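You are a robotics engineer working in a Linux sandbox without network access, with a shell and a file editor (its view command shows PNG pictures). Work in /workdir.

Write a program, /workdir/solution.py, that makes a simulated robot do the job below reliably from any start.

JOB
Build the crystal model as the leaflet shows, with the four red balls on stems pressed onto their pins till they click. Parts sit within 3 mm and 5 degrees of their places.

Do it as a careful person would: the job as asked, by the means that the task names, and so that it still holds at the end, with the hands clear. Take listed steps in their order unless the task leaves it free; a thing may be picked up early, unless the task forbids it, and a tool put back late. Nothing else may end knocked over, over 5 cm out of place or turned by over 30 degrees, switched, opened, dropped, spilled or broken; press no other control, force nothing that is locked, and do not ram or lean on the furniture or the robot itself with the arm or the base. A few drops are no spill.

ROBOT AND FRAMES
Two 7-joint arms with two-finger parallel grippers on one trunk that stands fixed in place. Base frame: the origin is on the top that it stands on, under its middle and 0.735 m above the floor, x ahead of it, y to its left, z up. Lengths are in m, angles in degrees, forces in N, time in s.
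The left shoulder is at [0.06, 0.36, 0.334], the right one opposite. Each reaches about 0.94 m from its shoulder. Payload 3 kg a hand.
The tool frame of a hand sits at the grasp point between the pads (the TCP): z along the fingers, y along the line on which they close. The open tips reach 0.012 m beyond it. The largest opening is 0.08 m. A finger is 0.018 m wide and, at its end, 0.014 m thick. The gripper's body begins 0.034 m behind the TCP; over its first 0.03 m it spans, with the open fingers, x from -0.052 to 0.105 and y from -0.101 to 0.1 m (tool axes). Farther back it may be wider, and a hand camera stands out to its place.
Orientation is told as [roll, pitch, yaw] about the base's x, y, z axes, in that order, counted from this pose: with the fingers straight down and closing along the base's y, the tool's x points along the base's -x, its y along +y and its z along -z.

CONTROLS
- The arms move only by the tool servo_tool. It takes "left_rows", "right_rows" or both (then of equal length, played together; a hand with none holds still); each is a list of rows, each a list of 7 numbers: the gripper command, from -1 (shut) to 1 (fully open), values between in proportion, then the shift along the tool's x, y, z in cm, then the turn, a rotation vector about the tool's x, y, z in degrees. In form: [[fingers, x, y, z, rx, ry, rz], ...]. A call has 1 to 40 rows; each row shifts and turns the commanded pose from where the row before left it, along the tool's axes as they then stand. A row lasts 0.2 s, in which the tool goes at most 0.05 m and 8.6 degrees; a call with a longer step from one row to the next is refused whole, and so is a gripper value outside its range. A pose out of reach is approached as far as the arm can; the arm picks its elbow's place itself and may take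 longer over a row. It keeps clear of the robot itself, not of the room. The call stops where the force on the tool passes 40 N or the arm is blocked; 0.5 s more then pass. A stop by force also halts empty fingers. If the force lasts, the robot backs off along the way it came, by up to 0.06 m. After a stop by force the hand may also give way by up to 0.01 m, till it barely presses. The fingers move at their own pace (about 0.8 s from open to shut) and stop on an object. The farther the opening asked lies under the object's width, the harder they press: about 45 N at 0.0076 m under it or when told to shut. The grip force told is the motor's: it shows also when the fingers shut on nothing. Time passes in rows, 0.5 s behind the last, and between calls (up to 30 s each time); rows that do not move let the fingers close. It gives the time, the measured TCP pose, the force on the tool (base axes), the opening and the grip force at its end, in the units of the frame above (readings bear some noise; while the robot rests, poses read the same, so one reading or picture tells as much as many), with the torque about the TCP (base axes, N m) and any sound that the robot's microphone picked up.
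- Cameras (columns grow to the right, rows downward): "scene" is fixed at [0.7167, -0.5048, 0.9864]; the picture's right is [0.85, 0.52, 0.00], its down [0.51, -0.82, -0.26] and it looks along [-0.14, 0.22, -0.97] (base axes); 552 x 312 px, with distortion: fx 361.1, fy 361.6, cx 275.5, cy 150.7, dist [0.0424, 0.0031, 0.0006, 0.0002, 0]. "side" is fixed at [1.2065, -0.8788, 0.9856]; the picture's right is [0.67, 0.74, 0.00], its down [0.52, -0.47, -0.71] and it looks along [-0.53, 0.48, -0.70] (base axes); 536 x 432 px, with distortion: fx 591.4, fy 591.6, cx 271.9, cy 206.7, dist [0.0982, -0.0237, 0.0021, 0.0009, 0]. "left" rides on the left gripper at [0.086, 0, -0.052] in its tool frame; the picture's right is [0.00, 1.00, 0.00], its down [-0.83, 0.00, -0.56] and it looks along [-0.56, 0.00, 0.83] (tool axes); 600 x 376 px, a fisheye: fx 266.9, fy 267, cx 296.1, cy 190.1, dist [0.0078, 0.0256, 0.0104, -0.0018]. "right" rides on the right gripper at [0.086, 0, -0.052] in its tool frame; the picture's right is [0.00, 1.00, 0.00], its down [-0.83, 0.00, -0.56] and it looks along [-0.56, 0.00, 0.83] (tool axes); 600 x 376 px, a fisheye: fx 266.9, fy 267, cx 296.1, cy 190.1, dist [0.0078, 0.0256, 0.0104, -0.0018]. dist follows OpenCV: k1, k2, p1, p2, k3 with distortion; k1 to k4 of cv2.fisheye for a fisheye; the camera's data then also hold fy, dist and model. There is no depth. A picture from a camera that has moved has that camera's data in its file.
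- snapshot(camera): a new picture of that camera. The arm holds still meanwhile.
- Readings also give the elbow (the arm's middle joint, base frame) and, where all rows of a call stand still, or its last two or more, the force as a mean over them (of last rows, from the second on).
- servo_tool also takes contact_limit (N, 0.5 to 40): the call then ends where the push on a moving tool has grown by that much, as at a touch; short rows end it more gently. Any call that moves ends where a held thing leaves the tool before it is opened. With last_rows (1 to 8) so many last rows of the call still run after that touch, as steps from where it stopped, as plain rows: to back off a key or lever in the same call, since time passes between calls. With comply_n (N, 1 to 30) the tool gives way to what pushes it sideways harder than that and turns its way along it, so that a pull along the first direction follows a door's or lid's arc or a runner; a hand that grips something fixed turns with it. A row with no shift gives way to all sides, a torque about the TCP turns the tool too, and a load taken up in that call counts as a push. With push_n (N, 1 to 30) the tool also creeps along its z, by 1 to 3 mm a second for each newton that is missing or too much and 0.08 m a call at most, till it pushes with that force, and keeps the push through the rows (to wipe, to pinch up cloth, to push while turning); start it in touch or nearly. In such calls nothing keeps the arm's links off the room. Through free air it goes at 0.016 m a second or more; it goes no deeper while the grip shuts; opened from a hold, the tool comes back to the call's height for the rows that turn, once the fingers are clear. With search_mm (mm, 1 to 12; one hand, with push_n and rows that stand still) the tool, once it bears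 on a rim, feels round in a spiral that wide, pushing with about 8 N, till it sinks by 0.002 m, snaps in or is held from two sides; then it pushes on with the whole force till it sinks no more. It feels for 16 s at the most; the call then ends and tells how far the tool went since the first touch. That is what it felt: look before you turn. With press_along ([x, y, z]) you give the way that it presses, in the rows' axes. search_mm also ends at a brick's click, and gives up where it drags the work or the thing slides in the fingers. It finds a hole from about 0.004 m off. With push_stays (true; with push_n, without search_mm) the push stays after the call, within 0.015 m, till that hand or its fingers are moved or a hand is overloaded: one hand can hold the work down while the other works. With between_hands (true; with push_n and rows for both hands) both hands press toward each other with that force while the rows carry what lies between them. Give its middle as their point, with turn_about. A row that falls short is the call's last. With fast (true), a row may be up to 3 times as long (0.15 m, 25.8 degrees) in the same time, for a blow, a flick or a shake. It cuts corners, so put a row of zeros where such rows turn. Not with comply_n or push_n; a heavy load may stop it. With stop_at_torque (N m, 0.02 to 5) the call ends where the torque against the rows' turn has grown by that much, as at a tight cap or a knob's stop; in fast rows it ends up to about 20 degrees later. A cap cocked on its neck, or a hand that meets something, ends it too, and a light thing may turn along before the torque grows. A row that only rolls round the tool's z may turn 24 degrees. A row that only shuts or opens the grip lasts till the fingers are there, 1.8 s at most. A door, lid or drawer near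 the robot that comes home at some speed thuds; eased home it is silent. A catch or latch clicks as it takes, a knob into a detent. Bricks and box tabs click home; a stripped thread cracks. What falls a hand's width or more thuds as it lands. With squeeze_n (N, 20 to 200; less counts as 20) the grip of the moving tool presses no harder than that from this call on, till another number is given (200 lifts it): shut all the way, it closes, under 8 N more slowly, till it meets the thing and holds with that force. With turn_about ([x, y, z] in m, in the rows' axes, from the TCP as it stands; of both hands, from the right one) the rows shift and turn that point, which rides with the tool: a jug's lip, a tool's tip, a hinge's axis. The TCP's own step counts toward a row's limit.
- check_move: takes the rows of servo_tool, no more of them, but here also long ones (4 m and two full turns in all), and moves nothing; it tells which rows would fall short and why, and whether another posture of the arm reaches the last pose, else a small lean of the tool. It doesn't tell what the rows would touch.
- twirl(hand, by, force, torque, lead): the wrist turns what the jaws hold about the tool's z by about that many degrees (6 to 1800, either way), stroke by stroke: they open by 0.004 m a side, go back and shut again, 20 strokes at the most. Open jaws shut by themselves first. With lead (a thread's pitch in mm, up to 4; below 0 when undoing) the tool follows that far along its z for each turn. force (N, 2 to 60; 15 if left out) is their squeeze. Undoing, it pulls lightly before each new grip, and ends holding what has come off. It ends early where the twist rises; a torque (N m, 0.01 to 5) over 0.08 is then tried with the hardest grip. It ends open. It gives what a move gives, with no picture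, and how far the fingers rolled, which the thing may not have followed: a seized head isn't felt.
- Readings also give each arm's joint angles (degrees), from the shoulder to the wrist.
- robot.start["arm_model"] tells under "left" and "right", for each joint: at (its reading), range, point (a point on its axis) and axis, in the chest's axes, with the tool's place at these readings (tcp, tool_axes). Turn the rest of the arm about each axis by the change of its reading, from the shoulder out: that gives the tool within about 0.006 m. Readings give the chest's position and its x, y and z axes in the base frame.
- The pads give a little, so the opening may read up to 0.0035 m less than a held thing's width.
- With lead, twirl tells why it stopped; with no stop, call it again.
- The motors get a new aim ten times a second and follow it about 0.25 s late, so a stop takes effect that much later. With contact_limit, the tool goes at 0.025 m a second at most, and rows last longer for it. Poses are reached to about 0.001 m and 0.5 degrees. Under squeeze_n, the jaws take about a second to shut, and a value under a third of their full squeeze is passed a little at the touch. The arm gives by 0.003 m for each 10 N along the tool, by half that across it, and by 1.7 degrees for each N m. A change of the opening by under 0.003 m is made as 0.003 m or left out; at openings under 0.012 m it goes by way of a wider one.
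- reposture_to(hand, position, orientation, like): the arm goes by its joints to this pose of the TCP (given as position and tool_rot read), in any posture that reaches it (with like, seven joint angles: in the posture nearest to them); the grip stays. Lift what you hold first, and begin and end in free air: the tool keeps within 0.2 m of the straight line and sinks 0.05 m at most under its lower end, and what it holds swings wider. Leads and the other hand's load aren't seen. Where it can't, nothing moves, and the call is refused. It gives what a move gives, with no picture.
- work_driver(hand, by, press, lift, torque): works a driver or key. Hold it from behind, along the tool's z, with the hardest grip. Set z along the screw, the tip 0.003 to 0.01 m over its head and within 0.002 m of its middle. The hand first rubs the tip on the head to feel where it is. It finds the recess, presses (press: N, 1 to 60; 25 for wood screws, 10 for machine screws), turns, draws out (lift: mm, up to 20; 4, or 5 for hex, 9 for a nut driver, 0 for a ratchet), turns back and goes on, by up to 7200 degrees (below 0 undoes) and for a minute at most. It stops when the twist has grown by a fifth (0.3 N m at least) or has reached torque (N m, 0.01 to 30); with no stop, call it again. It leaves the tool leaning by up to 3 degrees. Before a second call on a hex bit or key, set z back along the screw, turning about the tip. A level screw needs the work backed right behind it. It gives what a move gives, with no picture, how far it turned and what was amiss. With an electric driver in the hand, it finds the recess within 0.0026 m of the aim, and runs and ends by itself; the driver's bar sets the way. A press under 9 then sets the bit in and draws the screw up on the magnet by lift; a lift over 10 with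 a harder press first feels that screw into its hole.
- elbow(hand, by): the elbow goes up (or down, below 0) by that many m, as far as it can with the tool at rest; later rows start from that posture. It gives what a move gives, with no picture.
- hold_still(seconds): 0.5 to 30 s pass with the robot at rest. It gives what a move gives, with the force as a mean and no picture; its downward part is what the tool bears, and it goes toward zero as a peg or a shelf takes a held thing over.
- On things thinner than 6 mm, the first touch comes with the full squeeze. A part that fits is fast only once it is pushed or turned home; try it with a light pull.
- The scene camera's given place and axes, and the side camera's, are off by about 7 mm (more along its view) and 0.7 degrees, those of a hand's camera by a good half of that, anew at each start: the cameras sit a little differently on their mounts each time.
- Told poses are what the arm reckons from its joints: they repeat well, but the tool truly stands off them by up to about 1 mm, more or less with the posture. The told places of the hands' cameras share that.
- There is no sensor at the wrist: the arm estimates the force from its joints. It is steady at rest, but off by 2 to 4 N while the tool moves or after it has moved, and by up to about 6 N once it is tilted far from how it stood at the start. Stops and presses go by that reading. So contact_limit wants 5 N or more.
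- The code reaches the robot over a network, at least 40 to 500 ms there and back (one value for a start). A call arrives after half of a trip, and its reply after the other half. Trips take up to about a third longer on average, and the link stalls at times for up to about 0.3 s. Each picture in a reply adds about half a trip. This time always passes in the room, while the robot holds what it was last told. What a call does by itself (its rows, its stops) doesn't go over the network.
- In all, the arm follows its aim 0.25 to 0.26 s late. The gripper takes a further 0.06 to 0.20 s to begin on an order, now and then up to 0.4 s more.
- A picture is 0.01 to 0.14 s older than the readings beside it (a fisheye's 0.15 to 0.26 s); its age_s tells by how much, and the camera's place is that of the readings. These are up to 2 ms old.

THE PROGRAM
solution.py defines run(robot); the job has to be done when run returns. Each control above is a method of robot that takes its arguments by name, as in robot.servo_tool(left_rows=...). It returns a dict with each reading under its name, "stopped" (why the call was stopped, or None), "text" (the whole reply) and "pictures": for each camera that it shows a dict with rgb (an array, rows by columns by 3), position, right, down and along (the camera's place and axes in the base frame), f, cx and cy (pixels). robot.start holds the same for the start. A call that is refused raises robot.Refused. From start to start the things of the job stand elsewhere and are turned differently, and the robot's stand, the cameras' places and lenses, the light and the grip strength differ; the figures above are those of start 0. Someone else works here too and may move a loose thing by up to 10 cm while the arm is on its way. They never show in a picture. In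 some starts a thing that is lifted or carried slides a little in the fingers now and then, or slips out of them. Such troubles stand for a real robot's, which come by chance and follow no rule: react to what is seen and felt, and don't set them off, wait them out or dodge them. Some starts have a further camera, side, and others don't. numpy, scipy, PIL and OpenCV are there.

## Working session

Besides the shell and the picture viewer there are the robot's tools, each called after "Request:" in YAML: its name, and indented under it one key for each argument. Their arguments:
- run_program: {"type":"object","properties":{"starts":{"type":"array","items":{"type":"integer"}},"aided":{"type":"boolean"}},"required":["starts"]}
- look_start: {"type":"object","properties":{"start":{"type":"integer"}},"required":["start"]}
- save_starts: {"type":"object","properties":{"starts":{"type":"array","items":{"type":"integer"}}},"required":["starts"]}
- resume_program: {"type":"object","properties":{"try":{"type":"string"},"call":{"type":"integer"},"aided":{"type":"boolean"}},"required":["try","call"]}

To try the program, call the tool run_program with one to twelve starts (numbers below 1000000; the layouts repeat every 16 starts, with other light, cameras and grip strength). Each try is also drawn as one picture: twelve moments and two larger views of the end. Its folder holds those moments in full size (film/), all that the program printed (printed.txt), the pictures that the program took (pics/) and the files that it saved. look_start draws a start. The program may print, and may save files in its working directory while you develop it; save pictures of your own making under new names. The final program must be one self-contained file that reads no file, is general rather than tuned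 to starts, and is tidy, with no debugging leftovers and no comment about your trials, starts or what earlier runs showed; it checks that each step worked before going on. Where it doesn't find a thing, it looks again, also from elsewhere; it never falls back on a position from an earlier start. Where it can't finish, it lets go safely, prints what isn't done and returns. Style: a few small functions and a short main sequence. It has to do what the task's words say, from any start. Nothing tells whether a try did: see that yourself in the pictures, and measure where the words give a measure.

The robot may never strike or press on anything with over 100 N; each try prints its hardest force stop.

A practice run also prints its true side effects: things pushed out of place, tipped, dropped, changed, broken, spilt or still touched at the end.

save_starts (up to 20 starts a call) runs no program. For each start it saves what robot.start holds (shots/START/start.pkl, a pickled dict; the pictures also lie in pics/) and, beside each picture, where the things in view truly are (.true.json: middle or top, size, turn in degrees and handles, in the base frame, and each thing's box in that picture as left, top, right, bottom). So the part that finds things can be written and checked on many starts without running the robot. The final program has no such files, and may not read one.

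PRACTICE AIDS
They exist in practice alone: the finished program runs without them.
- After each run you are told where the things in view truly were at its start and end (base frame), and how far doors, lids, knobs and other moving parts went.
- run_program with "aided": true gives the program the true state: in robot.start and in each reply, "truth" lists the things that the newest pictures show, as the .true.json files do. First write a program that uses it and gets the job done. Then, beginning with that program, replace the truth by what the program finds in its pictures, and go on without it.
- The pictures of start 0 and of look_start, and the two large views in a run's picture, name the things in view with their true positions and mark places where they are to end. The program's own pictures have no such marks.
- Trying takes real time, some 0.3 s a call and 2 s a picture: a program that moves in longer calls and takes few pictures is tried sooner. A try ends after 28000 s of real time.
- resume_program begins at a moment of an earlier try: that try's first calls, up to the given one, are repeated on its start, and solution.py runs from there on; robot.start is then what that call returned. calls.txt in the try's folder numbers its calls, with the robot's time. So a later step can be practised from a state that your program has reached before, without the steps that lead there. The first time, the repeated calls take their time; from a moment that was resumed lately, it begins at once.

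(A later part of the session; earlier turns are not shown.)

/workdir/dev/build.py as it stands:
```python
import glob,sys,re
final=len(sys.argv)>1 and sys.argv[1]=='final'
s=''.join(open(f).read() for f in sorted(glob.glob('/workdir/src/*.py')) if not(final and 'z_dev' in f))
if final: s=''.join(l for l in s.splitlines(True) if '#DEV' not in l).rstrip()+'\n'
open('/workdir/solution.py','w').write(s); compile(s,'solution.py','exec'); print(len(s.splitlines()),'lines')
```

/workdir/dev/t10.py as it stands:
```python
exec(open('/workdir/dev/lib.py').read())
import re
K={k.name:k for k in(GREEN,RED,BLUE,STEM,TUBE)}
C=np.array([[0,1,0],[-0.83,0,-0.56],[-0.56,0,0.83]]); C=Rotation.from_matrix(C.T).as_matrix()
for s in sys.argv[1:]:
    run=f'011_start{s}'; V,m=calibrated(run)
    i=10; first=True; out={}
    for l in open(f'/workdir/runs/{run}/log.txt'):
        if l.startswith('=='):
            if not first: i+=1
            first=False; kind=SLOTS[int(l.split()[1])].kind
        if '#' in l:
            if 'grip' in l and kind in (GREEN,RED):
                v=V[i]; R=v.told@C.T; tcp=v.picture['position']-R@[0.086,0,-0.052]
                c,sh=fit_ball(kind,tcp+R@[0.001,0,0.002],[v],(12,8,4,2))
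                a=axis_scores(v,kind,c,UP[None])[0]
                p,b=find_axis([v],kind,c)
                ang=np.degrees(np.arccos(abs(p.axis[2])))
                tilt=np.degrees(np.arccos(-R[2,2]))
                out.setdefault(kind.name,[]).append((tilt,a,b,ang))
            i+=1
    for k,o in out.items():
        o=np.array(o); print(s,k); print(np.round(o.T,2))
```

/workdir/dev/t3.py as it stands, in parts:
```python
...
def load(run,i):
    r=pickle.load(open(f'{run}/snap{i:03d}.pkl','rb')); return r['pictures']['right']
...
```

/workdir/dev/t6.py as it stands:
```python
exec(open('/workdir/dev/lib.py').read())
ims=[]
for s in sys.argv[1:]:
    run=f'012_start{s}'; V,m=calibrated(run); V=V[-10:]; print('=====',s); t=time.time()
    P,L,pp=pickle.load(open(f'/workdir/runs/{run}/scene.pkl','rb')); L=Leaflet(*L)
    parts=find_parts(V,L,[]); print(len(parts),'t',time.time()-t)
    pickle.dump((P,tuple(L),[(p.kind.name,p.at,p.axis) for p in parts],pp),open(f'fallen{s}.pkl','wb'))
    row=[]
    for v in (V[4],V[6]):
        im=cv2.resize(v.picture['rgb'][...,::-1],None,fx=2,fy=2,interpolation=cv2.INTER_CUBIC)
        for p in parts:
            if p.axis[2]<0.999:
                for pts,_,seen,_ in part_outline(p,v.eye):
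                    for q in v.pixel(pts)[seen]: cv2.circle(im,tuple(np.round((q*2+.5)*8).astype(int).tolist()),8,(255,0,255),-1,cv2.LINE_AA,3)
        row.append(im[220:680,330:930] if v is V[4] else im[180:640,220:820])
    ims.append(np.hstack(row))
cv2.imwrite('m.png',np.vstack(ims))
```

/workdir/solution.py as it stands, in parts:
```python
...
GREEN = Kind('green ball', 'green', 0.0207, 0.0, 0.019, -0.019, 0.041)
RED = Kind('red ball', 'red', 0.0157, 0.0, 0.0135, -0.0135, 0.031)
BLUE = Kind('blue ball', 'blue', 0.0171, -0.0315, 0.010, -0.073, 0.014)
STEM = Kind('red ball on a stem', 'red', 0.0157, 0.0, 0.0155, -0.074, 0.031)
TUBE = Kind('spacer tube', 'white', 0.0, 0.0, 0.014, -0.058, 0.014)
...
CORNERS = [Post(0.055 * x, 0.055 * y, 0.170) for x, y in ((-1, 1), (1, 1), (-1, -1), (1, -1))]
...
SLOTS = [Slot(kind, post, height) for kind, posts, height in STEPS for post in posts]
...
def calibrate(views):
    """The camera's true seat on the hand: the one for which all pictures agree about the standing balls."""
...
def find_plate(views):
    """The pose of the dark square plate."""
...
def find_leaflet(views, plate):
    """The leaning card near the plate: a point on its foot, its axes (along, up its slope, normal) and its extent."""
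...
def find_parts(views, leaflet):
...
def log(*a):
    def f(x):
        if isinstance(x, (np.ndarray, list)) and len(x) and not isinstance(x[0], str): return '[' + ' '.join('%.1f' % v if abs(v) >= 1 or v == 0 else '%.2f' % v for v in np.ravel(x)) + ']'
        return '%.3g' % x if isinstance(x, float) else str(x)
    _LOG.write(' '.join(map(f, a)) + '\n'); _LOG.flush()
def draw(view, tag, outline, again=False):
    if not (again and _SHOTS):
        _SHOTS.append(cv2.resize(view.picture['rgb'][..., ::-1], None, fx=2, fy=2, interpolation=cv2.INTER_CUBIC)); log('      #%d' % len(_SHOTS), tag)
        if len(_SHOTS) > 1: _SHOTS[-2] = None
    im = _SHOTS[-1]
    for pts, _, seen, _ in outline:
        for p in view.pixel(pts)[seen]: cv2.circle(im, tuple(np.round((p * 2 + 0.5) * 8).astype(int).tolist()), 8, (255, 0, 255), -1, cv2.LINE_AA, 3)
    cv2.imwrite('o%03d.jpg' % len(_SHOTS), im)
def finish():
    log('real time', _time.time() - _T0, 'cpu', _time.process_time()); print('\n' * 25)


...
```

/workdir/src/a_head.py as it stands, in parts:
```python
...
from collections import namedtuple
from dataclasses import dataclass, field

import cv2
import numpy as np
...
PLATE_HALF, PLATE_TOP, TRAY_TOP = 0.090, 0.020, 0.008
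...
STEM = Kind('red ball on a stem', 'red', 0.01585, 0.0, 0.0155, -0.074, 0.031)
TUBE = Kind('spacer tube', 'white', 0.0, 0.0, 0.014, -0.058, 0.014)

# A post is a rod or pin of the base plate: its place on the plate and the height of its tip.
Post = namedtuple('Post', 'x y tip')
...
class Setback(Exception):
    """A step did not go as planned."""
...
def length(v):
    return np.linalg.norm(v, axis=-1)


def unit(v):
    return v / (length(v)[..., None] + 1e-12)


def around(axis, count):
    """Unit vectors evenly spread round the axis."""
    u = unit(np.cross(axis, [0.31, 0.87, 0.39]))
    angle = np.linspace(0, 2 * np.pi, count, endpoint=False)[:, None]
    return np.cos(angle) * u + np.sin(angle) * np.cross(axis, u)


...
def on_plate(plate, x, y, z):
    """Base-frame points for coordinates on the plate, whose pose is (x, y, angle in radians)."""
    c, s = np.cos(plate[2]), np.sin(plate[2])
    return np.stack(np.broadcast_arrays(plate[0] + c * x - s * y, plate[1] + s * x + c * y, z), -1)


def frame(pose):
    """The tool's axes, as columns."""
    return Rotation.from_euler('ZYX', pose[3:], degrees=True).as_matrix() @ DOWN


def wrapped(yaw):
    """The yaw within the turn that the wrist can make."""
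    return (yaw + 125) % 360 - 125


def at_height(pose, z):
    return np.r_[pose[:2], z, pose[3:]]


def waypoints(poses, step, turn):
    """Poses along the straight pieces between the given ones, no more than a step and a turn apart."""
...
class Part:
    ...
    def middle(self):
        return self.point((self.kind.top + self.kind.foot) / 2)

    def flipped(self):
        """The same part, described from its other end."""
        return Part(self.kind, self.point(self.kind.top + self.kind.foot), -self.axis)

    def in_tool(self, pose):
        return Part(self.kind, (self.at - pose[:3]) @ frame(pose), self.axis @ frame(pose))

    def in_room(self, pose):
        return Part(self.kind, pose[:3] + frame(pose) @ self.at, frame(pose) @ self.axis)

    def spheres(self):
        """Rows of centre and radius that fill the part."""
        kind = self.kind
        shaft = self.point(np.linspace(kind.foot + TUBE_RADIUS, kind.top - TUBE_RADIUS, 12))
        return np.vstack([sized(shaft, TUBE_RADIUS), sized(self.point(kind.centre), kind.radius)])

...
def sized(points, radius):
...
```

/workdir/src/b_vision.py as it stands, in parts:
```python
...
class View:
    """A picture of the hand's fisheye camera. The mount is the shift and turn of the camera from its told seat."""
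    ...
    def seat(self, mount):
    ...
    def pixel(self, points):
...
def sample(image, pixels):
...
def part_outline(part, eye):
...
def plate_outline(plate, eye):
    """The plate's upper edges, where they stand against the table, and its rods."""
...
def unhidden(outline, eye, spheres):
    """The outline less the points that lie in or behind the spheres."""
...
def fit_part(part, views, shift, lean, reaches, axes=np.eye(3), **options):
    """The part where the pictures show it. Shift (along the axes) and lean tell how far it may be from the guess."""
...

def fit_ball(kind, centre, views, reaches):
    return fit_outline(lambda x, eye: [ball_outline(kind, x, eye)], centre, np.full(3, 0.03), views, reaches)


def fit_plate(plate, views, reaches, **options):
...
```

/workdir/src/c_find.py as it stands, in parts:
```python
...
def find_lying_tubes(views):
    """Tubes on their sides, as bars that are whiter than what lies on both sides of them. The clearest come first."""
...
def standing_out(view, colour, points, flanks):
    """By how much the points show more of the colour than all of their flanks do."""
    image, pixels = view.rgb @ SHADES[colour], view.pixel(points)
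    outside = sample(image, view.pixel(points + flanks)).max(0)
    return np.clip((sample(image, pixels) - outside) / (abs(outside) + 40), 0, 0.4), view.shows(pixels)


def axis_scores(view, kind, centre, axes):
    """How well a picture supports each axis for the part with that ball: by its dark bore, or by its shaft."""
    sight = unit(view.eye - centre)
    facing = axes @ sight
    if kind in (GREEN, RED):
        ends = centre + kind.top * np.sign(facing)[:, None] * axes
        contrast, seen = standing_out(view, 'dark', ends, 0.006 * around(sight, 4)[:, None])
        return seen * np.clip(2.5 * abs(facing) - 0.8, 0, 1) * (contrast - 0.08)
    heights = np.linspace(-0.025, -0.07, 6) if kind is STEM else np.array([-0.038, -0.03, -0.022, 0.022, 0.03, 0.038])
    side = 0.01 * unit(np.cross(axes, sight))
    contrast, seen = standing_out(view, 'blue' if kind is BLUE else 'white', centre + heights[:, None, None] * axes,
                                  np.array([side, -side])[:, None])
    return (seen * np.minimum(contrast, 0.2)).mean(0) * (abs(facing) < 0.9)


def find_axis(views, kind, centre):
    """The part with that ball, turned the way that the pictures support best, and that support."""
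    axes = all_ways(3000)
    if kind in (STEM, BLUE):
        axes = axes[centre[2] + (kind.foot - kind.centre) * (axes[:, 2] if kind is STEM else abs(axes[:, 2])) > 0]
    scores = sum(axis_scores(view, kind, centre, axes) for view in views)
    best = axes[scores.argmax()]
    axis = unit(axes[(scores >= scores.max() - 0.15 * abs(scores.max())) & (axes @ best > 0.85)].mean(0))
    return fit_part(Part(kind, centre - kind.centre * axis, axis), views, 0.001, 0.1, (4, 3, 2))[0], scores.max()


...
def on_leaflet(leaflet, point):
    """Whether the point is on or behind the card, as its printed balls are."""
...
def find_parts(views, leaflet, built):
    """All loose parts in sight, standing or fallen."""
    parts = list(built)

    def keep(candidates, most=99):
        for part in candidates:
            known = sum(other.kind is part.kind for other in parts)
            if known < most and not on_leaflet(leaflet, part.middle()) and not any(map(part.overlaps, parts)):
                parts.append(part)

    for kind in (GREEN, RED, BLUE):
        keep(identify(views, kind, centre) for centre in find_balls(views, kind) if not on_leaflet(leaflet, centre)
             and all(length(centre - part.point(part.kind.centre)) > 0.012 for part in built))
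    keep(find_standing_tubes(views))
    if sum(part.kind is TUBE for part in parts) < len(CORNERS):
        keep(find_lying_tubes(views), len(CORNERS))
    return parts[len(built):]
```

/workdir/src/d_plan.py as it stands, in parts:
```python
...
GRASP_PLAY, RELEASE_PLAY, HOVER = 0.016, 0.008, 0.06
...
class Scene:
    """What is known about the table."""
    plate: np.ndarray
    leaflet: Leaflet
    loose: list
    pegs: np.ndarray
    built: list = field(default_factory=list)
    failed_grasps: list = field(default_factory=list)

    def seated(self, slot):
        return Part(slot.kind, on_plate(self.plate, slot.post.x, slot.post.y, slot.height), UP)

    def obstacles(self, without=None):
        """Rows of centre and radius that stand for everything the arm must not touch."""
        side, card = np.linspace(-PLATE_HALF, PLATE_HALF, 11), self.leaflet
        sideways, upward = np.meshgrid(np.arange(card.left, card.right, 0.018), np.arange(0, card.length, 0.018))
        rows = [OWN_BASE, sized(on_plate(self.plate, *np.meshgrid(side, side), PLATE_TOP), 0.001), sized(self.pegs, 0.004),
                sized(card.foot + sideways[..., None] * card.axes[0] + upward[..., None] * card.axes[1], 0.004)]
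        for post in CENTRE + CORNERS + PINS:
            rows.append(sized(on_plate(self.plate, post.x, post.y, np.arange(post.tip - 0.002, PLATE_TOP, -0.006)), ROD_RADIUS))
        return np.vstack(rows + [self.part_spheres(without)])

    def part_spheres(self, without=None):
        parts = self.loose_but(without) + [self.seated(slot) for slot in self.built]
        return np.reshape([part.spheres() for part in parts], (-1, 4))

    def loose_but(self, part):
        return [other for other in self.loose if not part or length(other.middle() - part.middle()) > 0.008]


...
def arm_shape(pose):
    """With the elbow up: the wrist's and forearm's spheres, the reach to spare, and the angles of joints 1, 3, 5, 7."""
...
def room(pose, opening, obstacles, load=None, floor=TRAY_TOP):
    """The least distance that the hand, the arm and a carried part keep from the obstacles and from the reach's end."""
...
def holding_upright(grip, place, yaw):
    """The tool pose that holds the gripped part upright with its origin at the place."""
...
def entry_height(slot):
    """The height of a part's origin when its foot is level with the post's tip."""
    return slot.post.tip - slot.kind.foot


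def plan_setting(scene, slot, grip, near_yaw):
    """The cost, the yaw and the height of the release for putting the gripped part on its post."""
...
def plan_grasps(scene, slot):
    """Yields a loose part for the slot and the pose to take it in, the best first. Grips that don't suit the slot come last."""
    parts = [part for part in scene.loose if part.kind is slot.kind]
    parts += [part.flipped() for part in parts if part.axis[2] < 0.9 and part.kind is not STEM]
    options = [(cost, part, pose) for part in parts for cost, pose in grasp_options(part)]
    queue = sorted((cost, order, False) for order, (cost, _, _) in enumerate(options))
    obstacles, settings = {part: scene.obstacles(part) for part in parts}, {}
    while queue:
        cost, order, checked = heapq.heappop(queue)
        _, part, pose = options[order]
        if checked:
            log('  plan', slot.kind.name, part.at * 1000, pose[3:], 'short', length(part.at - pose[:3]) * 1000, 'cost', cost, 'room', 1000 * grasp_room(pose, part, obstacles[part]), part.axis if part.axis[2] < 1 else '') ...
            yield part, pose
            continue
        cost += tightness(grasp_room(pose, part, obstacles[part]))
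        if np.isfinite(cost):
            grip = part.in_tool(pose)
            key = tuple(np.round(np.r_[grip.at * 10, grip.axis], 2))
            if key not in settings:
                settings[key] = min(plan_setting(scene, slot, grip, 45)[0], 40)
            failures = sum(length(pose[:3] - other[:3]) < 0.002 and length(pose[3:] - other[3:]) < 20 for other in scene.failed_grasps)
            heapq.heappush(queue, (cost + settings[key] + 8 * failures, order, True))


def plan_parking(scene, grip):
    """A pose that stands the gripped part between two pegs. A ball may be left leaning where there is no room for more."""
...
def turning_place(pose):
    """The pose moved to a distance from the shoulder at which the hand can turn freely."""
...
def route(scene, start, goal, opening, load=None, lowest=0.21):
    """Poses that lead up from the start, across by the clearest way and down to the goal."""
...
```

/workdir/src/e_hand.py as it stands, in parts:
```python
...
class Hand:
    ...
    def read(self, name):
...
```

View /workdir/tmp/m.png

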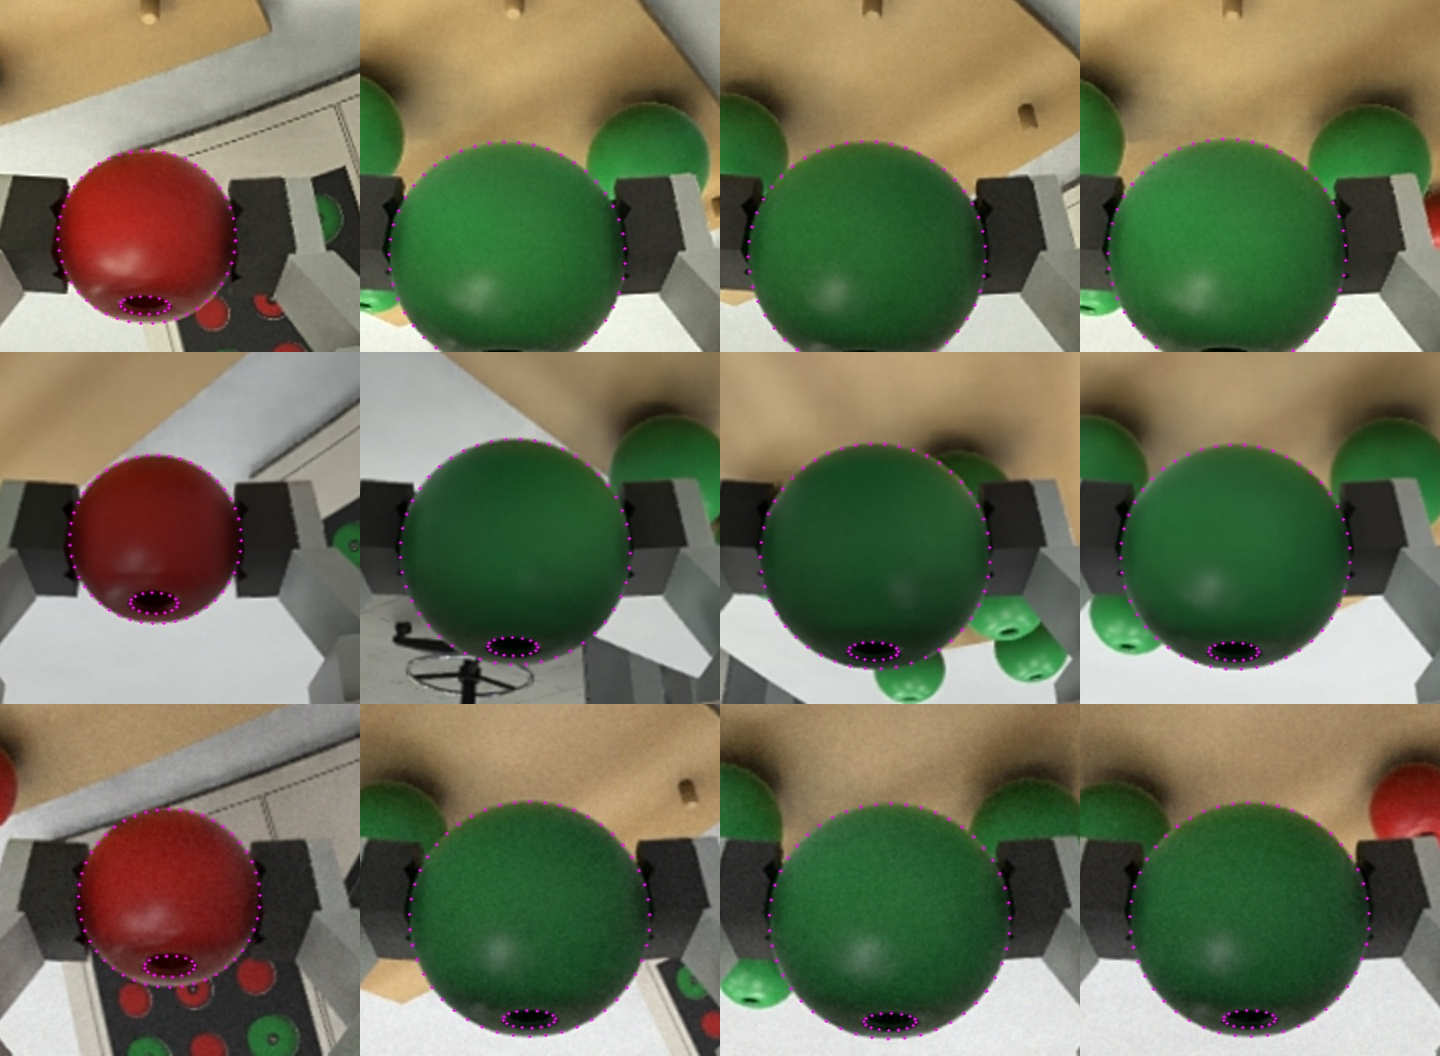

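```bash
cd /workdir && python3 - <<'E'
p='src/c_find.py'; s=open(p).read()
old=s[s.index("    sight = unit(view.eye - centre)\n    facing = axes @ sight"):s.index("def find_axis")]
new='''    sight = unit(view.eye - centre)
    facing, side = axes @ sight, unit(np.cross(axes, sight))
    if kind in (GREEN, RED):
        ends, across = centre + kind.top * np.sign(facing)[:, None] * axes, np.cross(axes, side)
        contrast, seen = standing_out(view, 'dark', ends + 0.0022 * np.array([side, -side, across, -across]),
                                      ends + 0.006 * around(sight, 4)[:, None])
        return (seen * (contrast - 0.08)).mean(0) * np.clip(6 * abs(facing) - 1.8, 0, 1)
    heights = np.linspace(-0.025, -0.07, 6) if kind is STEM else np.array([-0.038, -0.03, -0.022, 0.022, 0.03, 0.038])
    spine = centre + heights[:, None, None] * axes
    contrast, seen = standing_out(view, 'blue' if kind is BLUE else 'white', spine, np.array([spine + 0.01 * side, spine - 0.01 * side]))
    return (seen * np.minimum(contrast, 0.2)).mean(0) * (abs(facing) < 0.9)


'''
s=s.replace(old,new).replace("sample(image, view.pixel(points + flanks)).max(0)","sample(image, view.pixel(flanks)).max(0)")
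s=s.replace("""    def keep(candidates, most=99):
        for part in candidates:
            known = sum(other.kind is part.kind for other in parts)
            if known < most and not on_leaflet(leaflet, part.middle()) and not any(map(part.overlaps, parts)):
                parts.append(part)
""","""    def lacking(kind):
        return sum(part.kind is kind for part in parts) < sum(slot.kind is kind for slot in SLOTS)

    def keep(candidates):
        for part in candidates:
            if lacking(part.kind) and not on_leaflet(leaflet, part.middle()) and not any(map(part.overlaps, parts)):
                parts.append(part)
""").replace("""    if sum(part.kind is TUBE for part in parts) < len(CORNERS):
        keep(find_lying_tubes(views), len(CORNERS))
""","""    if lacking(TUBE):
        keep(find_lying_tubes(views))
""")
open(p,'w').write(s)
E
cp tmp/fallen40.pkl tmp/fallen40_old.pkl; for i in 41 42 43; do cp tmp/fallen$i.pkl tmp/fallen${i}_old.pkl; done
(python3 dev/t10.py 16 17 19 23 2>&1 | grep -v calib) & python3 dev/t6.py 40 41 42 43 > tmp/t6.log; wait
python3 - <<'E'
import pickle,numpy as np
np.set_printoptions(suppress=True,precision=2)
for i in (40,41,42,43):
    a=pickle.load(open(f'/workdir/tmp/fallen{i}_old.pkl','rb'))[2]; b=pickle.load(open(f'/workdir/tmp/fallen{i}.pkl','rb'))[2]
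    print(i,len(a),len(b))
    for n,at,ax in b:
        m=min(a,key=lambda p:np.linalg.norm(p[1]-at))
        if ax[2]<1 or m[2][2]<1: print('  ',n,at*1000,ax,'' if m[0]==n else m[0],'d',round(np.linalg.norm(m[1]-at)*1000,1),'ang',round(np.degrees(np.arccos(min(1,abs(ax@m[2])))),1))
E
grep "red " tmp/t6.log | grep -v ball; tail -30 runs/012_start40/printed.txt | head -5; ls runs/012_start40
```

```text
16 red ball
[[0.19 0.18 0.03 0.02]
 [0.29 0.31 0.19 0.3 ]
 [0.32 0.32 0.25 0.32]
 [1.67 1.57 1.86 1.27]]
16 green ball
[[ 0.2   0.36  0.16  0.38  0.27  0.36  0.25  0.57  0.19  0.55  0.24  0.07 19.81 20.34 19.81 20.52]
 [ 0.31  0.31  0.27  0.31  0.29  0.31  0.29  0.32  0.3   0.31  0.27  0.32  0.11  0.22  0.16  0.21]
 [ 0.32  0.31  0.27  0.31  0.29  0.31  0.29  0.32  0.31  0.32  0.29  0.32  0.14  0.24  0.18  0.22]
 [ 0.41  0.41  0.33  0.66  1.3   0.72  0.64  0.16  0.98  0.8   0.6   1.1   4.31  1.47 11.29  1.04]]
17 red ball
[[ 0.5   0.38  0.3   0.41]
 [ 0.28  0.27 -0.08  0.31]
 [ 0.32  0.31  0.2   0.32]
 [ 1.46  1.4   4.34  1.77]]
17 green ball
[[ 0.03  0.25  0.29  0.06  0.07  0.08  0.09  0.24  0.18  0.25  0.16  0.21  0.13  0.1  19.75 20.3  19.93 20.05]
 [ 0.26  0.32  0.28  0.32  0.32  0.32  0.3   0.32  0.31  0.32  0.3   0.32  0.29  0.32  0.09  0.26  0.1   0.27]
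 [ 0.27  0.32  0.3   0.32  0.32  0.32  0.3   0.32  0.32  0.32  0.31  0.32  0.3   0.32  0.19  0.27  0.15  0.27]
 [ 0.54  1.16  1.15  0.36  0.42  0.2   0.74  0.69  0.7   0.68  0.63  0.4   0.74  0.21 25.73  0.44 14.63  0.97]]
19 red ball
[[0.24 0.49 0.29 0.2 ]
 [0.14 0.29 0.3  0.3 ]
 [0.3  0.31 0.32 0.31]
 [1.96 1.1  1.35 1.45]]
19 green ball
[[ 0.06  0.43  0.25  0.14  0.1   0.22  0.43  0.32  0.08  0.07  0.4  10.15 10.59 29.65 29.9  29.85 30.3 ]
 [ 0.26  0.31  0.3   0.32  0.26  0.3   0.29  0.31  0.31  0.3   0.32  0.29  0.23  0.27  0.27  0.18  0.25]
 [ 0.26  0.31  0.3   0.32  0.29  0.31  0.29  0.31  0.31  0.3   0.32  0.32  0.28  0.31  0.32  0.24  0.29]
 [ 0.06  0.45  0.52  0.13  0.28  0.75  0.23  0.1   0.16  0.57  0.34  1.11  5.38  2.54  1.1   3.36  2.53]]
23 red ball
[[0.15 0.44 0.16 0.27 0.58 0.55]
 [0.3  0.28 0.25 0.27 0.28 0.22]
 [0.3  0.3  0.29 0.3  0.28 0.24]
 [1.32 1.02 1.38 1.08 1.91 4.24]]
23 green ball
[[ 0.1   0.17  0.17  0.26  0.05  0.17  0.16  0.16 10.03  9.99  9.69  9.68 34.72 35.36 34.74 35.54]
 [ 0.    0.    0.    0.    0.    0.    0.    0.    0.    0.    0.    0.    0.26  0.31  0.29  0.32]
 [ 0.04  0.1   0.04  0.11  0.04  0.09  0.05  0.11  0.    0.09  0.03  0.11  0.32  0.32  0.31  0.32]
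 [40.02 40.94 39.79 41.48 37.03 42.31 37.64 39.74 10.77 40.03 33.36 36.56  2.68  3.18  1.86  0.75]]
40 19 19
   green ball [ 767.42 -314.16   27.86] [ 0.58 -0.78  0.22]  d 0.0 ang 4.3
   green ball [ 699.62 -273.93   28.43] [-0.3   0.61  0.73]  d 0.0 ang 0.1
   red ball [ 714.25 -207.74   23.63] [-0.86 -0.51  0.06]  d 0.0 ang 0.8
   red ball on a stem [ 414.02 -186.15   22.88] [ 0.58 -0.8   0.12]  d 0.0 ang 0.0
   blue ball [ 275.25 -222.48   34.68] [ 0.47 -0.84  0.28]  d 0.0 ang 0.0
   spacer tube [ 219.22 -245.03   66.  ] [ 0. -0.  1.]  d 0.0 ang 0.0
   spacer tube [ 267.82 -240.32   66.  ] [ 0. -0.  1.]  d 0.0 ang 0.0
   spacer tube [ 364.6 -231.1   66. ] [ 0. -0.  1.]  d 0.0 ang 0.0
   spacer tube [ 450.24 -207.67   20.85] [1.  0.  0.1]  d 0.0 ang 0.0
41 19 19
   green ball [ 701.36 -315.8    28.19] [-0.59  0.34  0.73]  d 0.0 ang 0.1
   red ball on a stem [ 437.75 -210.42   14.95] [0.24 0.97 0.03]  d 0.0 ang 0.0
   blue ball [ 251.96 -267.82   36.41] [ 0.27 -0.91  0.32]  d 0.0 ang 0.0
   spacer tube [ 221.15 -282.34   66.  ] [0. 0. 1.]  d 0.0 ang 0.0
   spacer tube [ 176.4  -262.53   66.  ] [ 0. -0.  1.]  d 0.0 ang 0.0
   spacer tube [ 258.36 -272.92   12.83] [-0.59  0.81 -0.05]  d 0.0 ang 0.0
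   spacer tube [ 309.61 -288.59   13.92] [-0.66  0.75 -0.02]  d 0.0 ang 0.0
42 19 19
   green ball [ 799.45 -338.37   28.09] [-0.99 -0.16  0.  ]  d 0.0 ang 0.3
   green ball [ 711.03 -258.83   27.72] [ 0.13 -0.89  0.44]  d 0.0 ang 0.1
   red ball on a stem [ 379.58 -205.33   14.33] [-0.    1.   -0.01]  d 0.0 ang 0.0
   blue ball [ 232.88 -282.43   33.32] [ 0.28 -0.91  0.29]  d 0.0 ang 0.0
   spacer tube [ 215.74 -294.13   66.  ] [ 0. -0.  1.]  d 0.0 ang 0.0
   spacer tube [ 171.25 -273.39   66.  ] [ 0. -0.  1.]  d 0.0 ang 0.0
   spacer tube [ 271.15 -282.74   14.17] [-0.54  0.84 -0.03]  d 0.0 ang 0.0
   spacer tube [ 340.47 -288.61   14.1 ] [-0.12  0.99 -0.01]  d 0.0 ang 0.0
43 18 18
   green ball [ 705.07 -319.35   27.69] [-0.6   0.31  0.74]  d 0.0 ang 0.1
   red ball [ 656.81 -180.31   14.13] [ 0.11 -0.66  0.75]  d 0.0 ang 0.1
   blue ball [ 239.15 -264.84   35.27] [ 0.58 -0.76  0.28]  d 0.0 ang 0.0
   spacer tube [ 199.75 -300.57   66.  ] [ 0. -0.  1.]  d 0.0 ang 0.0
   spacer tube [ 245.11 -282.55   66.  ] [0. 0. 1.]  d 0.0 ang 0.0
   spacer tube [ 368.89 -227.82   66.  ] [ 0. -0.  1.]  d 0.0 ang 0.0
   spacer tube [ 312.31 -176.28   13.72] [-0.32  0.95 -0.03]  d 0.0 ang 0.0
     red 0.946 0.3
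     red 0.116 1.27
     red 1.6 0.308
     red 1.26 0.0378
     red 0.0214 1.39
     red 1.9 0.376
     red 0.0461 1.4
     red 1.92 0.408
     red 1.2 0.118
     red 1.87 0.258
     red 1.59 0.257





calls.txt
film
film.png
log.txt
o001.jpg
o002.jpg
o003.jpg
o004.jpg
o005.jpg
o006.jpg
o007.jpg
o008.jpg
o009.jpg
o010.jpg
o011.jpg
o012.jpg
o013.jpg
o014.jpg
pics
printed.txt
scene.pkl
solution.py
```

```bash
cd /workdir && cat > src/e_hand.py <<'E'


# ---------------------------------------------------------------- moving and looking

TOUCH = 9


class Hand:
    """One arm. Rows count from the pose it was last told to take, so that aim is kept track of."""

    def __init__(self, robot, side, helper=None):
        self.robot, self.side, self.helper, self.reply = robot, side, helper, robot.start
        self.aim, self.opening, self.mount = self.pose, 0.08, np.zeros(6)
        self.grip, self.heard = None, ''

    def read(self, name):
        return self.reply[f'{self.side}_{name}']

    @property
    def pose(self):
        roll, tilt, yaw = self.read('tool_rot')
        return np.array([*self.read('position'), wrapped(yaw), tilt, roll])

    @property
    def holding(self):
        return self.opening == 0 and self.read('finger_gap') > 0.008

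    @property
    def clicked(self):
        return 'snap' in self.heard or 'click' in self.heard

    def call(self, control, **arguments):
        try:
            reply = getattr(self.robot, control)(**arguments)
        except self.robot.Refused as refusal:
            raise Setback(f'{control} was refused ({refusal})') from None
        self.heard += str(reply.get('heard') or '')
        return reply

    def rows(self, poses):
        fingers = self.opening / 0.04 - 1
        return [[fingers, *(100 * (b[:3] - a[:3]) @ frame(a)).tolist(),
                 *Rotation.from_matrix(frame(a).T @ frame(b)).as_rotvec(degrees=True).tolist()]
                for a, b in zip(poses, poses[1:])]

    def play(self, poses, **options):
        """Follows the poses and comes to rest. Tells whether it got to the last one."""
        rows = self.rows(poses + [poses[-1]] * 2)
        for first in range(0, len(rows), 40):
            self.reply = self.call('servo_tool', **{f'{self.side}_rows': rows[first:first + 40]}, **options)
            if self.reply['stopped']:
                break
        miss = self.pose - poses[-1]
        arrived = not self.reply['stopped'] and length(miss[:3]) < 0.004 and length(miss[3:]) < 2
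        self.aim = poses[-1] + miss / 2 if arrived else self.pose
        if not arrived or self.reply.get('heard'): log('    move', poses[-1][:3] * 1000, poses[-1][3:], 'miss', miss[:3] * 1000, miss[3:], str(self.reply['stopped'])[:60], self.reply.get('heard'), self.read('ft_force'), self.read('joint angles'))  #DEV
        return arrived

    def move(self, *way, step=0.04):
        if not self.play(waypoints([self.aim, *way], step, 8)):
            raise Setback(f"the arm did not get where it was sent ({self.reply['stopped'] or 'out of reach'})")

    def feel(self, goal):
        """Goes slowly to the goal, or until it touches something."""
        self.play(waypoints([self.aim, goal], 0.005, 2), contact_limit=TOUCH)

    def push_down(self, depth):
        """Lowers the aim by that much, whether or not the hand can follow."""
        goal = at_height(self.aim, self.aim[2] - depth)
        self.play(waypoints([self.aim, goal], 0.001, 1))
        if not self.reply['stopped']:
            self.aim = goal

    def reaches(self, *way):
        reply = self.call('check_move', **{f'{self.side}_rows': self.rows(waypoints([self.aim, *way], 0.2, 45))})
        if f'{self.side} hand would fall short' in reply: log('    short:', reply[f'{self.side} hand would fall short'][:150])  #DEV
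        return f'{self.side} hand would fall short' not in reply

    def set_fingers(self, opening):
        self.opening = opening
        self.play([self.aim] * 2)

    def finger_spheres(self):
        side, pose = self.read('finger_gap') / 2, self.pose
        local = [(0, sign * (side + out), z) for sign in (-1, 1) for out, z in ((0.01, 0.004), (0.012, -0.008), (0.02, -0.025))]
        return sized(pose[:3] + np.array(local) @ frame(pose).T, 0.012)

    def elbow_drift(self):
        """By how many degrees joints 3 and 7 differ from the posture that the plan reckons with."""
        return abs(np.array(self.read('joint angles'))[2::4] - arm_shape(self.aim)[2][1::2])

    def raise_elbow(self):
        """Brings the elbow back to straight above the arm's line. The hand must be in free air."""
        if self.elbow_drift().max() > 3:
            before = self.elbow_drift(), self.reply['t']  #DEV
            joints = np.array(self.read('joint angles'))
            joints[::2] = arm_shape(self.aim)[2]
            try:
                self.reply = self.call('reposture_to', hand=self.side, position=self.aim[:3].tolist(),
                                       orientation=self.aim[:2:-1].tolist(), like=joints.tolist())
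            except Setback:
                log('    ! reposture refused')  #DEV
                self.reply = self.call('elbow', hand=self.side, by=0.3)
            self.aim = self.pose
            log('    elbow', before[0], self.elbow_drift(), self.reply['t'] - before[1])  #DEV

    def look(self):
        return View(self.call('snapshot', camera=self.side)['pictures'][self.side], self.mount)
E
cat > src/f_job.py <<'E'


# ---------------------------------------------------------------- surveying

SAFE_HEIGHT = 0.28
LOOKOUTS = np.array([(0.34, -0.27, 0.27, 0, 34, 0), (0.60, -0.27, 0.25, 0, 0, 0), (0.62, -0.25, 0.30, 90, 0, 0),
                     (0.47, -0.25, 0.30, 90, 0, 0), (0.34, -0.25, 0.28, 90, 34, 0), (0.55, -0.23, 0.30, 90, 34, 0),
                     (0.72, -0.23, 0.28, 90, 34, 0), (0.76, -0.27, 0.26, 180, 30, 0), (0.55, -0.27, 0.26, 180, 0, 0),
                     (0.38, -0.27, 0.25, 180, 0, 0)])
SHOWING = np.array([0.50, -0.15, 0.42, -90, 50, 0])
HELPER_LOOKOUTS = np.array([(0.52, -0.025, 0.50, -100, -45, 0), (0.41, -0.06, 0.50, -45, -45, 0)])
HELPER_REST = np.array([0.42, 0.30, 0.50, -20, 0, 0])


def persist(step, attempts):
    """Calls the step with the number of the attempt until it meets no setback."""
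    for attempt in range(attempts - 1):
        try:
            return step(attempt)
        except Setback as setback:
            print(f'Starting afresh, since {setback}.')
            log('  ! setback:', str(setback))  #DEV
    return step(attempts - 1)


def withdraw(hand):
    """Straight up, and over to where the hand is clear of everything."""
    above = at_height(hand.aim, max(hand.aim[2], SAFE_HEIGHT))
    hand.move(above, turning_place(above))
    if not hand.holding:
        hand.opening = 0.08


def look_around(hand, attempt):
    """Pictures of the whole work area. Each further attempt takes them from slightly different places."""
    withdraw(hand)
    hand.raise_elbow()
    shift = np.r_[0.015 * np.cos(2.4 * attempt), 0.015 * np.sin(2.4 * attempt), 0.025, 0, 0, 0] * (attempt > 0)
    views = []
    for pose in LOOKOUTS:
        hand.move(pose + shift)
        views.append(hand.look())
    return views


def first_survey(hand, attempt):
    hand.helper.move(at_height(hand.helper.aim, HELPER_REST[2]), HELPER_REST)
    views = look_around(hand, attempt)
    hand.mount = calibrate(views)
    for view in views:
        view.seat(hand.mount)
    plate = find_plate(views)
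    leaflet = find_leaflet(views, plate)
    parts = find_parts(views, leaflet, [])
    if len(parts) < len(SLOTS) and attempt < 2:
        raise Setback('some parts are not in sight')
    return Scene(plate, leaflet, parts, np.array([(*part.at[:2], TRAY_TOP + 0.008) for part in parts]))


def is_filled(hand, scene, slot, views):
    """Whether the clearest pictures show a part in the slot. A stem must have clicked, too."""
    part = scene.seated(slot)
    shares = sorted(fit_part(part, [view], 0.001, 1e-4, (4, 2), cover=scene.part_spheres(part))[1] for view in views)
    log('    filled', np.mean(shares[-3:]))  #DEV
    return np.mean(shares[-3:]) > 0.5 and (slot.kind is not STEM or hand.clicked)


def survey_again(hand, scene, slot, attempt):
    """Finds the plate and the loose parts anew, and whether the slot has got its part after all."""
    views = look_around(hand, attempt)
    scene.plate = find_plate(views)
    if not hand.holding and is_filled(hand, scene, slot, views):
        scene.built.append(slot)
    scene.loose = find_parts(views, scene.leaflet, [scene.seated(done) for done in scene.built])
    log('  ! survey', len(scene.built), len(scene.loose), hand.holding)  #DEV


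# ---------------------------------------------------------------- taking a part

def approach(hand, scene, slot):
    """Brings the open hand over a loose part that it can take. Gives the part and the pose to take it in."""
    for part, pose in itertools.islice(plan_grasps(scene, slot), 12):
        hand.opening = slot.kind.width + GRASP_PLAY
        *across, above, _ = route(scene, hand.aim, pose, hand.opening)
        hand.move(*across)
        hand.raise_elbow()
        way = [above, at_height(pose, pose[2] + HOVER)]
        if hand.reaches(*way, pose) and hand.play(waypoints([hand.aim, *way], 0.04, 8)):
            log('    drift', hand.elbow_drift())  #DEV
            if hand.elbow_drift()[1] < 10:
                return part, pose
    raise Setback(f'no {slot.kind.name} is where the hand can take it')


def measure_grip(hand):
    """Finds how the part sits between the fingers. Gives the picture that shows it."""
    view, kind, pose = hand.look(), hand.grip.kind, hand.pose
    if not hand.holding:
        raise Setback(f'the {kind.name} is no longer in the fingers')
    part, share = fit_part(hand.grip.in_room(pose), [view], (0.002, 0.001, 0.002), 0.02, (8, 4, 2), frame(pose))
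    if kind in (GREEN, RED) and axis_scores(view, kind, part.at, part.axis[None])[0] < 0.05:
        turned, support = find_axis([view], kind, part.at)
        if support > 0.22:
            log('  ! turned', support)  #DEV
            part = turned if turned.axis @ (view.eye - part.at) > 0 else turned.flipped()
    found = part.in_tool(pose); log('    grip', found.at * 1000, 'axis', np.degrees(np.cross(hand.grip.axis, found.axis)), 'share', share, 'gap', hand.read('finger_gap') * 1000); draw(view, 'grip', part_outline(part, view.eye))  #DEV
    hand.grip = part.in_tool(pose)
    return view


def measure_lean(hand, scene):
    """Shows a long part to the other hand's camera, since the own one may see it only end on."""
    hand.move(*route(scene, hand.aim, SHOWING, hand.grip.kind.width, hand.grip, lowest=0.3))
    views = []
    for pose in HELPER_LOOKOUTS:
        hand.helper.move(pose)
        views.append(hand.helper.look())
    hand.helper.move(HELPER_REST)
    part, share = fit_leaning(hand.grip.in_room(hand.pose), views, hand.finger_spheres())
    found = part.in_tool(hand.pose); log('  ! side', found.at * 1000, 'axis', np.degrees(np.cross(hand.grip.axis, found.axis)), 'share', share); [draw(view, 'side', part_outline(part, view.eye)) for view in views]  #DEV
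    import pickle; pickle.dump(([v.picture for v in views], hand.pose, hand.grip.kind.name, hand.grip.at, hand.grip.axis, hand.finger_spheres()), open('side%03d.pkl' % len(_SHOTS), 'wb'))  #DEV
    if share > 0.5:
        hand.grip.axis = part.in_tool(hand.pose).axis


def pick(hand, scene, slot):
    """Takes a loose part for the slot and lifts it."""
    planned, pose = approach(hand, scene, slot)
    scene.tried_grasps.append(pose)
    view = hand.look()
    part, share = fit_part(planned, [view], (0.003, 0.003, 1e-4), 1e-4, (8, 4, 2))
    log('    hover', (part.at - planned.at) * 1000, 'share', share, 'q', hand.read('joint angles')); draw(view, 'hover', part_outline(part, view.eye))  #DEV
    if share < 0.35 or length(part.at - planned.at) > 0.005:
        raise Setback(f'the {slot.kind.name} is no longer where it was')
    pose = pose + np.r_[part.at - planned.at, 0, 0, 0]
    hand.move(at_height(pose, pose[2] + 0.035))
    hand.feel(pose)
    if hand.pose[2] > pose[2] + 0.003:
        raise Setback(f'the hand touched something on its way to the {slot.kind.name}')
    hand.set_fingers(0)
    if abs(hand.read('finger_gap') + 0.001 - slot.kind.width) > 0.003:
        hand.set_fingers(slot.kind.width + GRASP_PLAY)
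        raise Setback(f'the fingers did not close on the {slot.kind.name}')
    hand.grip, hand.heard, scene.loose = part.in_tool(hand.pose), '', scene.loose_but(planned)
    log('    shut', hand.grip.at * 1000, hand.read('ft_force'))  #DEV
    hand.grip.at[1] = 0
    hand.move(at_height(hand.aim, hand.aim[2] + 0.025), step=0.005)
    hand.move(at_height(hand.aim, hand.aim[2] + 0.035))
    measure_grip(hand)
    if part.axis[2] < 0.99 and slot.kind in LONG_KINDS:
        measure_lean(hand, scene)


def let_go(hand):
    hand.set_fingers(hand.grip.kind.width + RELEASE_PLAY)
    hand.move(at_height(hand.aim, 0.21))


def put_down(hand, scene):
    """Stands the held part on a free spot of a tray."""
    pose = plan_parking(scene, hand.grip)
    hand.move(*route(scene, hand.aim, at_height(pose, pose[2] + 0.025), hand.grip.kind.width, hand.grip))
    hand.feel(at_height(pose, pose[2] - 0.001))
    if hand.pose[2] > pose[2] + 0.004:
        raise Setback(f'something is in the way of putting the {hand.grip.kind.name} down')
    let_go(hand)


# ---------------------------------------------------------------- putting a part on

# Where to aim beside the post, along and across the hand, in each round of tries.
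ROUNDS = [[(0, 0)], [(0, 0), (-0.0015, 0), (0.0015, 0)], [(0, 0.0015), (0, -0.0015), (-0.003, 0), (0.003, 0)]]


def over_post(hand, scene, slot, yaw, height, nudge=(0, 0)):
    """The pose that holds the part upright over its post, its origin at the height."""
    return holding_upright(hand.grip, on_plate((*scene.seated(slot).at[:2], np.radians(yaw)), *nudge, height), yaw)


def line_up(hand, scene, slot, yaw, height, nudge=(0, 0)):
    """Moves the part over its post until a picture of both part and plate shows it there."""
    for _ in range(4):
        view = measure_grip(hand)
        cover = np.vstack([scene.part_spheres(), hand.finger_spheres(), hand.grip.in_room(hand.pose).spheres()])
        plate, share = fit_plate(scene.plate, [view], (5, 3, 2), cover=cover)
        log('    plate', (plate - scene.plate)[:2] * 1000, np.degrees(plate - scene.plate)[2], 'share', share); draw(view, 'plate', unhidden(plate_outline(plate, view.eye), view.eye, cover), True)  #DEV
        if share < 0.3:
            raise Setback('the base plate is no longer where it was')
        scene.plate = plate
        goal = over_post(hand, scene, slot, yaw, height, nudge)
        miss = goal - hand.pose
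        log('    miss', miss[:3] * 1000, miss[3:])  #DEV
        if room(goal, slot.kind.width, scene.obstacles()) < 0:
            raise Setback(f'the {slot.kind.name} has turned too far in the fingers')
        hand.move(goal, step=0.01)
        if length(miss[:2]) < 0.004 and length(miss[3:]) < 2:
            return


def carry(hand, scene, slot):
    """Brings the part to just over its post. Gives the hand's yaw there and the height for letting go."""
    cost, yaw, release = plan_setting(scene, slot, hand.grip, hand.aim[3])
    log('  setting', cost, yaw, release)  #DEV
    if not np.isfinite(cost):
        put_down(hand, scene)
        raise Setback(f'the {slot.kind.name} has to be gripped another way')
    above = 0.185 - slot.kind.foot
    hand.move(*route(scene, hand.aim, over_post(hand, scene, slot, yaw, above), slot.kind.width, hand.grip))
    if slot.kind is STEM:
        line_up(hand, scene, slot, yaw, above)
        hand.feel(over_post(hand, scene, slot, yaw, entry_height(slot)))
    return yaw, release


def press_home(hand):
    """Presses the stem down in small steps until it clicks, and eases off again."""
    start, rest = hand.aim, hand.read('ft_force')[2]
    for _ in range(8):
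        if hand.clicked or hand.read('ft_force')[2] - rest > 25:
            break
        hand.push_down(0.002)
        log('    press', hand.aim[2] * 1000, hand.pose[2] * 1000, hand.read('ft_force'), hand.reply.get('heard'))  #DEV
    hand.push_down(hand.aim[2] - start[2] + 0.001)
    return hand.clicked


def lower_on(hand, scene, slot, yaw, release, nudge):
    """One try at getting the part onto its post. Tells whether it went on; if not, the hand comes back up."""
    line_up(hand, scene, slot, yaw, entry_height(slot), nudge)
    start, goal = hand.aim, over_post(hand, scene, slot, yaw, release + 0.001, nudge)
    if room(goal, slot.kind.width, scene.obstacles()) < 0:
        log('  ! no room')  #DEV
        return False
    hand.feel(goal)
    log('    down to', hand.grip.in_room(hand.pose).at[2] * 1000, 'of', release * 1000, hand.read('ft_force'))  #DEV
    if hand.pose[2] < goal[2] + 0.0035 and (slot.kind is not STEM or press_home(hand)):
        return True
    hand.move(at_height(hand.aim, start[2]), step=0.01)
    return False


def place(hand, scene, slot):
    """Puts the held part on its post, lets go and checks that it has come to rest in its slot."""
    for count, nudges in enumerate(ROUNDS):
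        if count and slot.kind in LONG_KINDS:
            measure_lean(hand, scene)
        yaw, release = carry(hand, scene, slot)
        if any(lower_on(hand, scene, slot, yaw, release, nudge) for nudge in nudges):
            break
    else:
        raise Setback(f'the {slot.kind.name} did not go on its post')
    let_go(hand)
    if not is_filled(hand, scene, slot, [hand.look()]):
        raise Setback(f'the {slot.kind.name} is not seen in its place')
    scene.built.append(slot)


# ---------------------------------------------------------------- the job

def fill(hand, scene, slot, attempt):
    """Gets a part into the slot. After a setback it looks at everything again, and every other time grips anew."""
    if attempt:
        if hand.holding and attempt % 2 == 0:
            put_down(hand, scene)
        survey_again(hand, scene, slot, attempt)
    if slot not in scene.built:
        if not hand.holding:
            pick(hand, scene, slot)
        place(hand, scene, slot)


def clear_away(hand, scene):
    if hand.holding:
        put_down(hand, scene)
    withdraw(hand)


def run(robot):
    hand, scene = Hand(robot, 'right', helper=Hand(robot, 'left')), None
    try:
        scene = persist(partial(first_survey, hand), 4)
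        import pickle; pickle.dump((scene.plate, tuple(scene.leaflet), [(p.kind.name, p.at) for p in scene.loose]), open('scene.pkl', 'wb'))  #DEV
        for slot in SLOTS:
            log('==', len(scene.built), slot.kind.name, slot.post, 't', hand.reply['t'])  #DEV
            persist(partial(fill, hand, scene, slot), 8)
    except Setback as setback:
        missing = SLOTS[len(scene.built):] if scene else SLOTS
        print(f'Not done, since {setback}. Still to go on:', ', '.join(slot.kind.name for slot in missing))
    try:
        persist(lambda attempt: clear_away(hand, scene), 3)
    except Setback as setback:
        print(f'The hand is not clear, since {setback}.')
    robot.snapshot(camera='scene'); finish()  #DEV
E
python3 - <<'E'
import re
def sub(p,a,b):
    s=open(p).read(); assert a in s,(p,a); open(p,'w').write(s.replace(a,b))
sub('/workdir/src/d_plan.py','failed_grasps','tried_grasps')
sub('/workdir/src/d_plan.py','failures','repeats')
sub('/workdir/src/d_plan.py','''    """The height of a part's origin when its foot is level with the post's tip."""
    return slot.post.tip - slot.kind.foot''','''    """The height of a part's origin when its foot is just over the post's tip."""
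    return slot.post.tip + 0.008 - slot.kind.foot''')
sub('/workdir/src/a_head.py','from dataclasses import dataclass, field\n','from dataclasses import dataclass, field\nfrom functools import partial\n')
sub('/workdir/src/a_head.py',"0.014, -0.058, 0.014)\n","0.014, -0.058, 0.014)\nLONG_KINDS = (BLUE, STEM, TUBE)\n")
sub('/workdir/src/b_vision.py','''def fit_ball(''','''def fit_leaning(part, views, cover):
    """The best of the fits that start from the part leaning this way and that."""
    axes = [part.axis] + [unit(part.axis + lean * way) for lean in (0.1, 0.2) for way in around(part.axis, 6)]
    fits = [fit_part(Part(part.kind, part.at, axis), views, 0.005, 0.1, (8, 6, 4, 2), cover=cover) for axis in axes]
    return max(fits, key=lambda fit: fit[1])


def fit_ball(''')
E
tail -c 200 src/d_plan.py | cat -A | tail -3; python3 dev/build.py; grep -n entry_height solution.py
```

```text
                return way + [goal]$
    log('    route', min(options)[0] * 1e6, min(options)[1])  #DEV$
    return min(options)[2] + [goal]$
1262 lines
725:def entry_height(slot):
1161:        hand.feel(over_post(hand, scene, slot, yaw, entry_height(slot)))
1179:    line_up(hand, scene, slot, yaw, entry_height(slot), nudge)
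```

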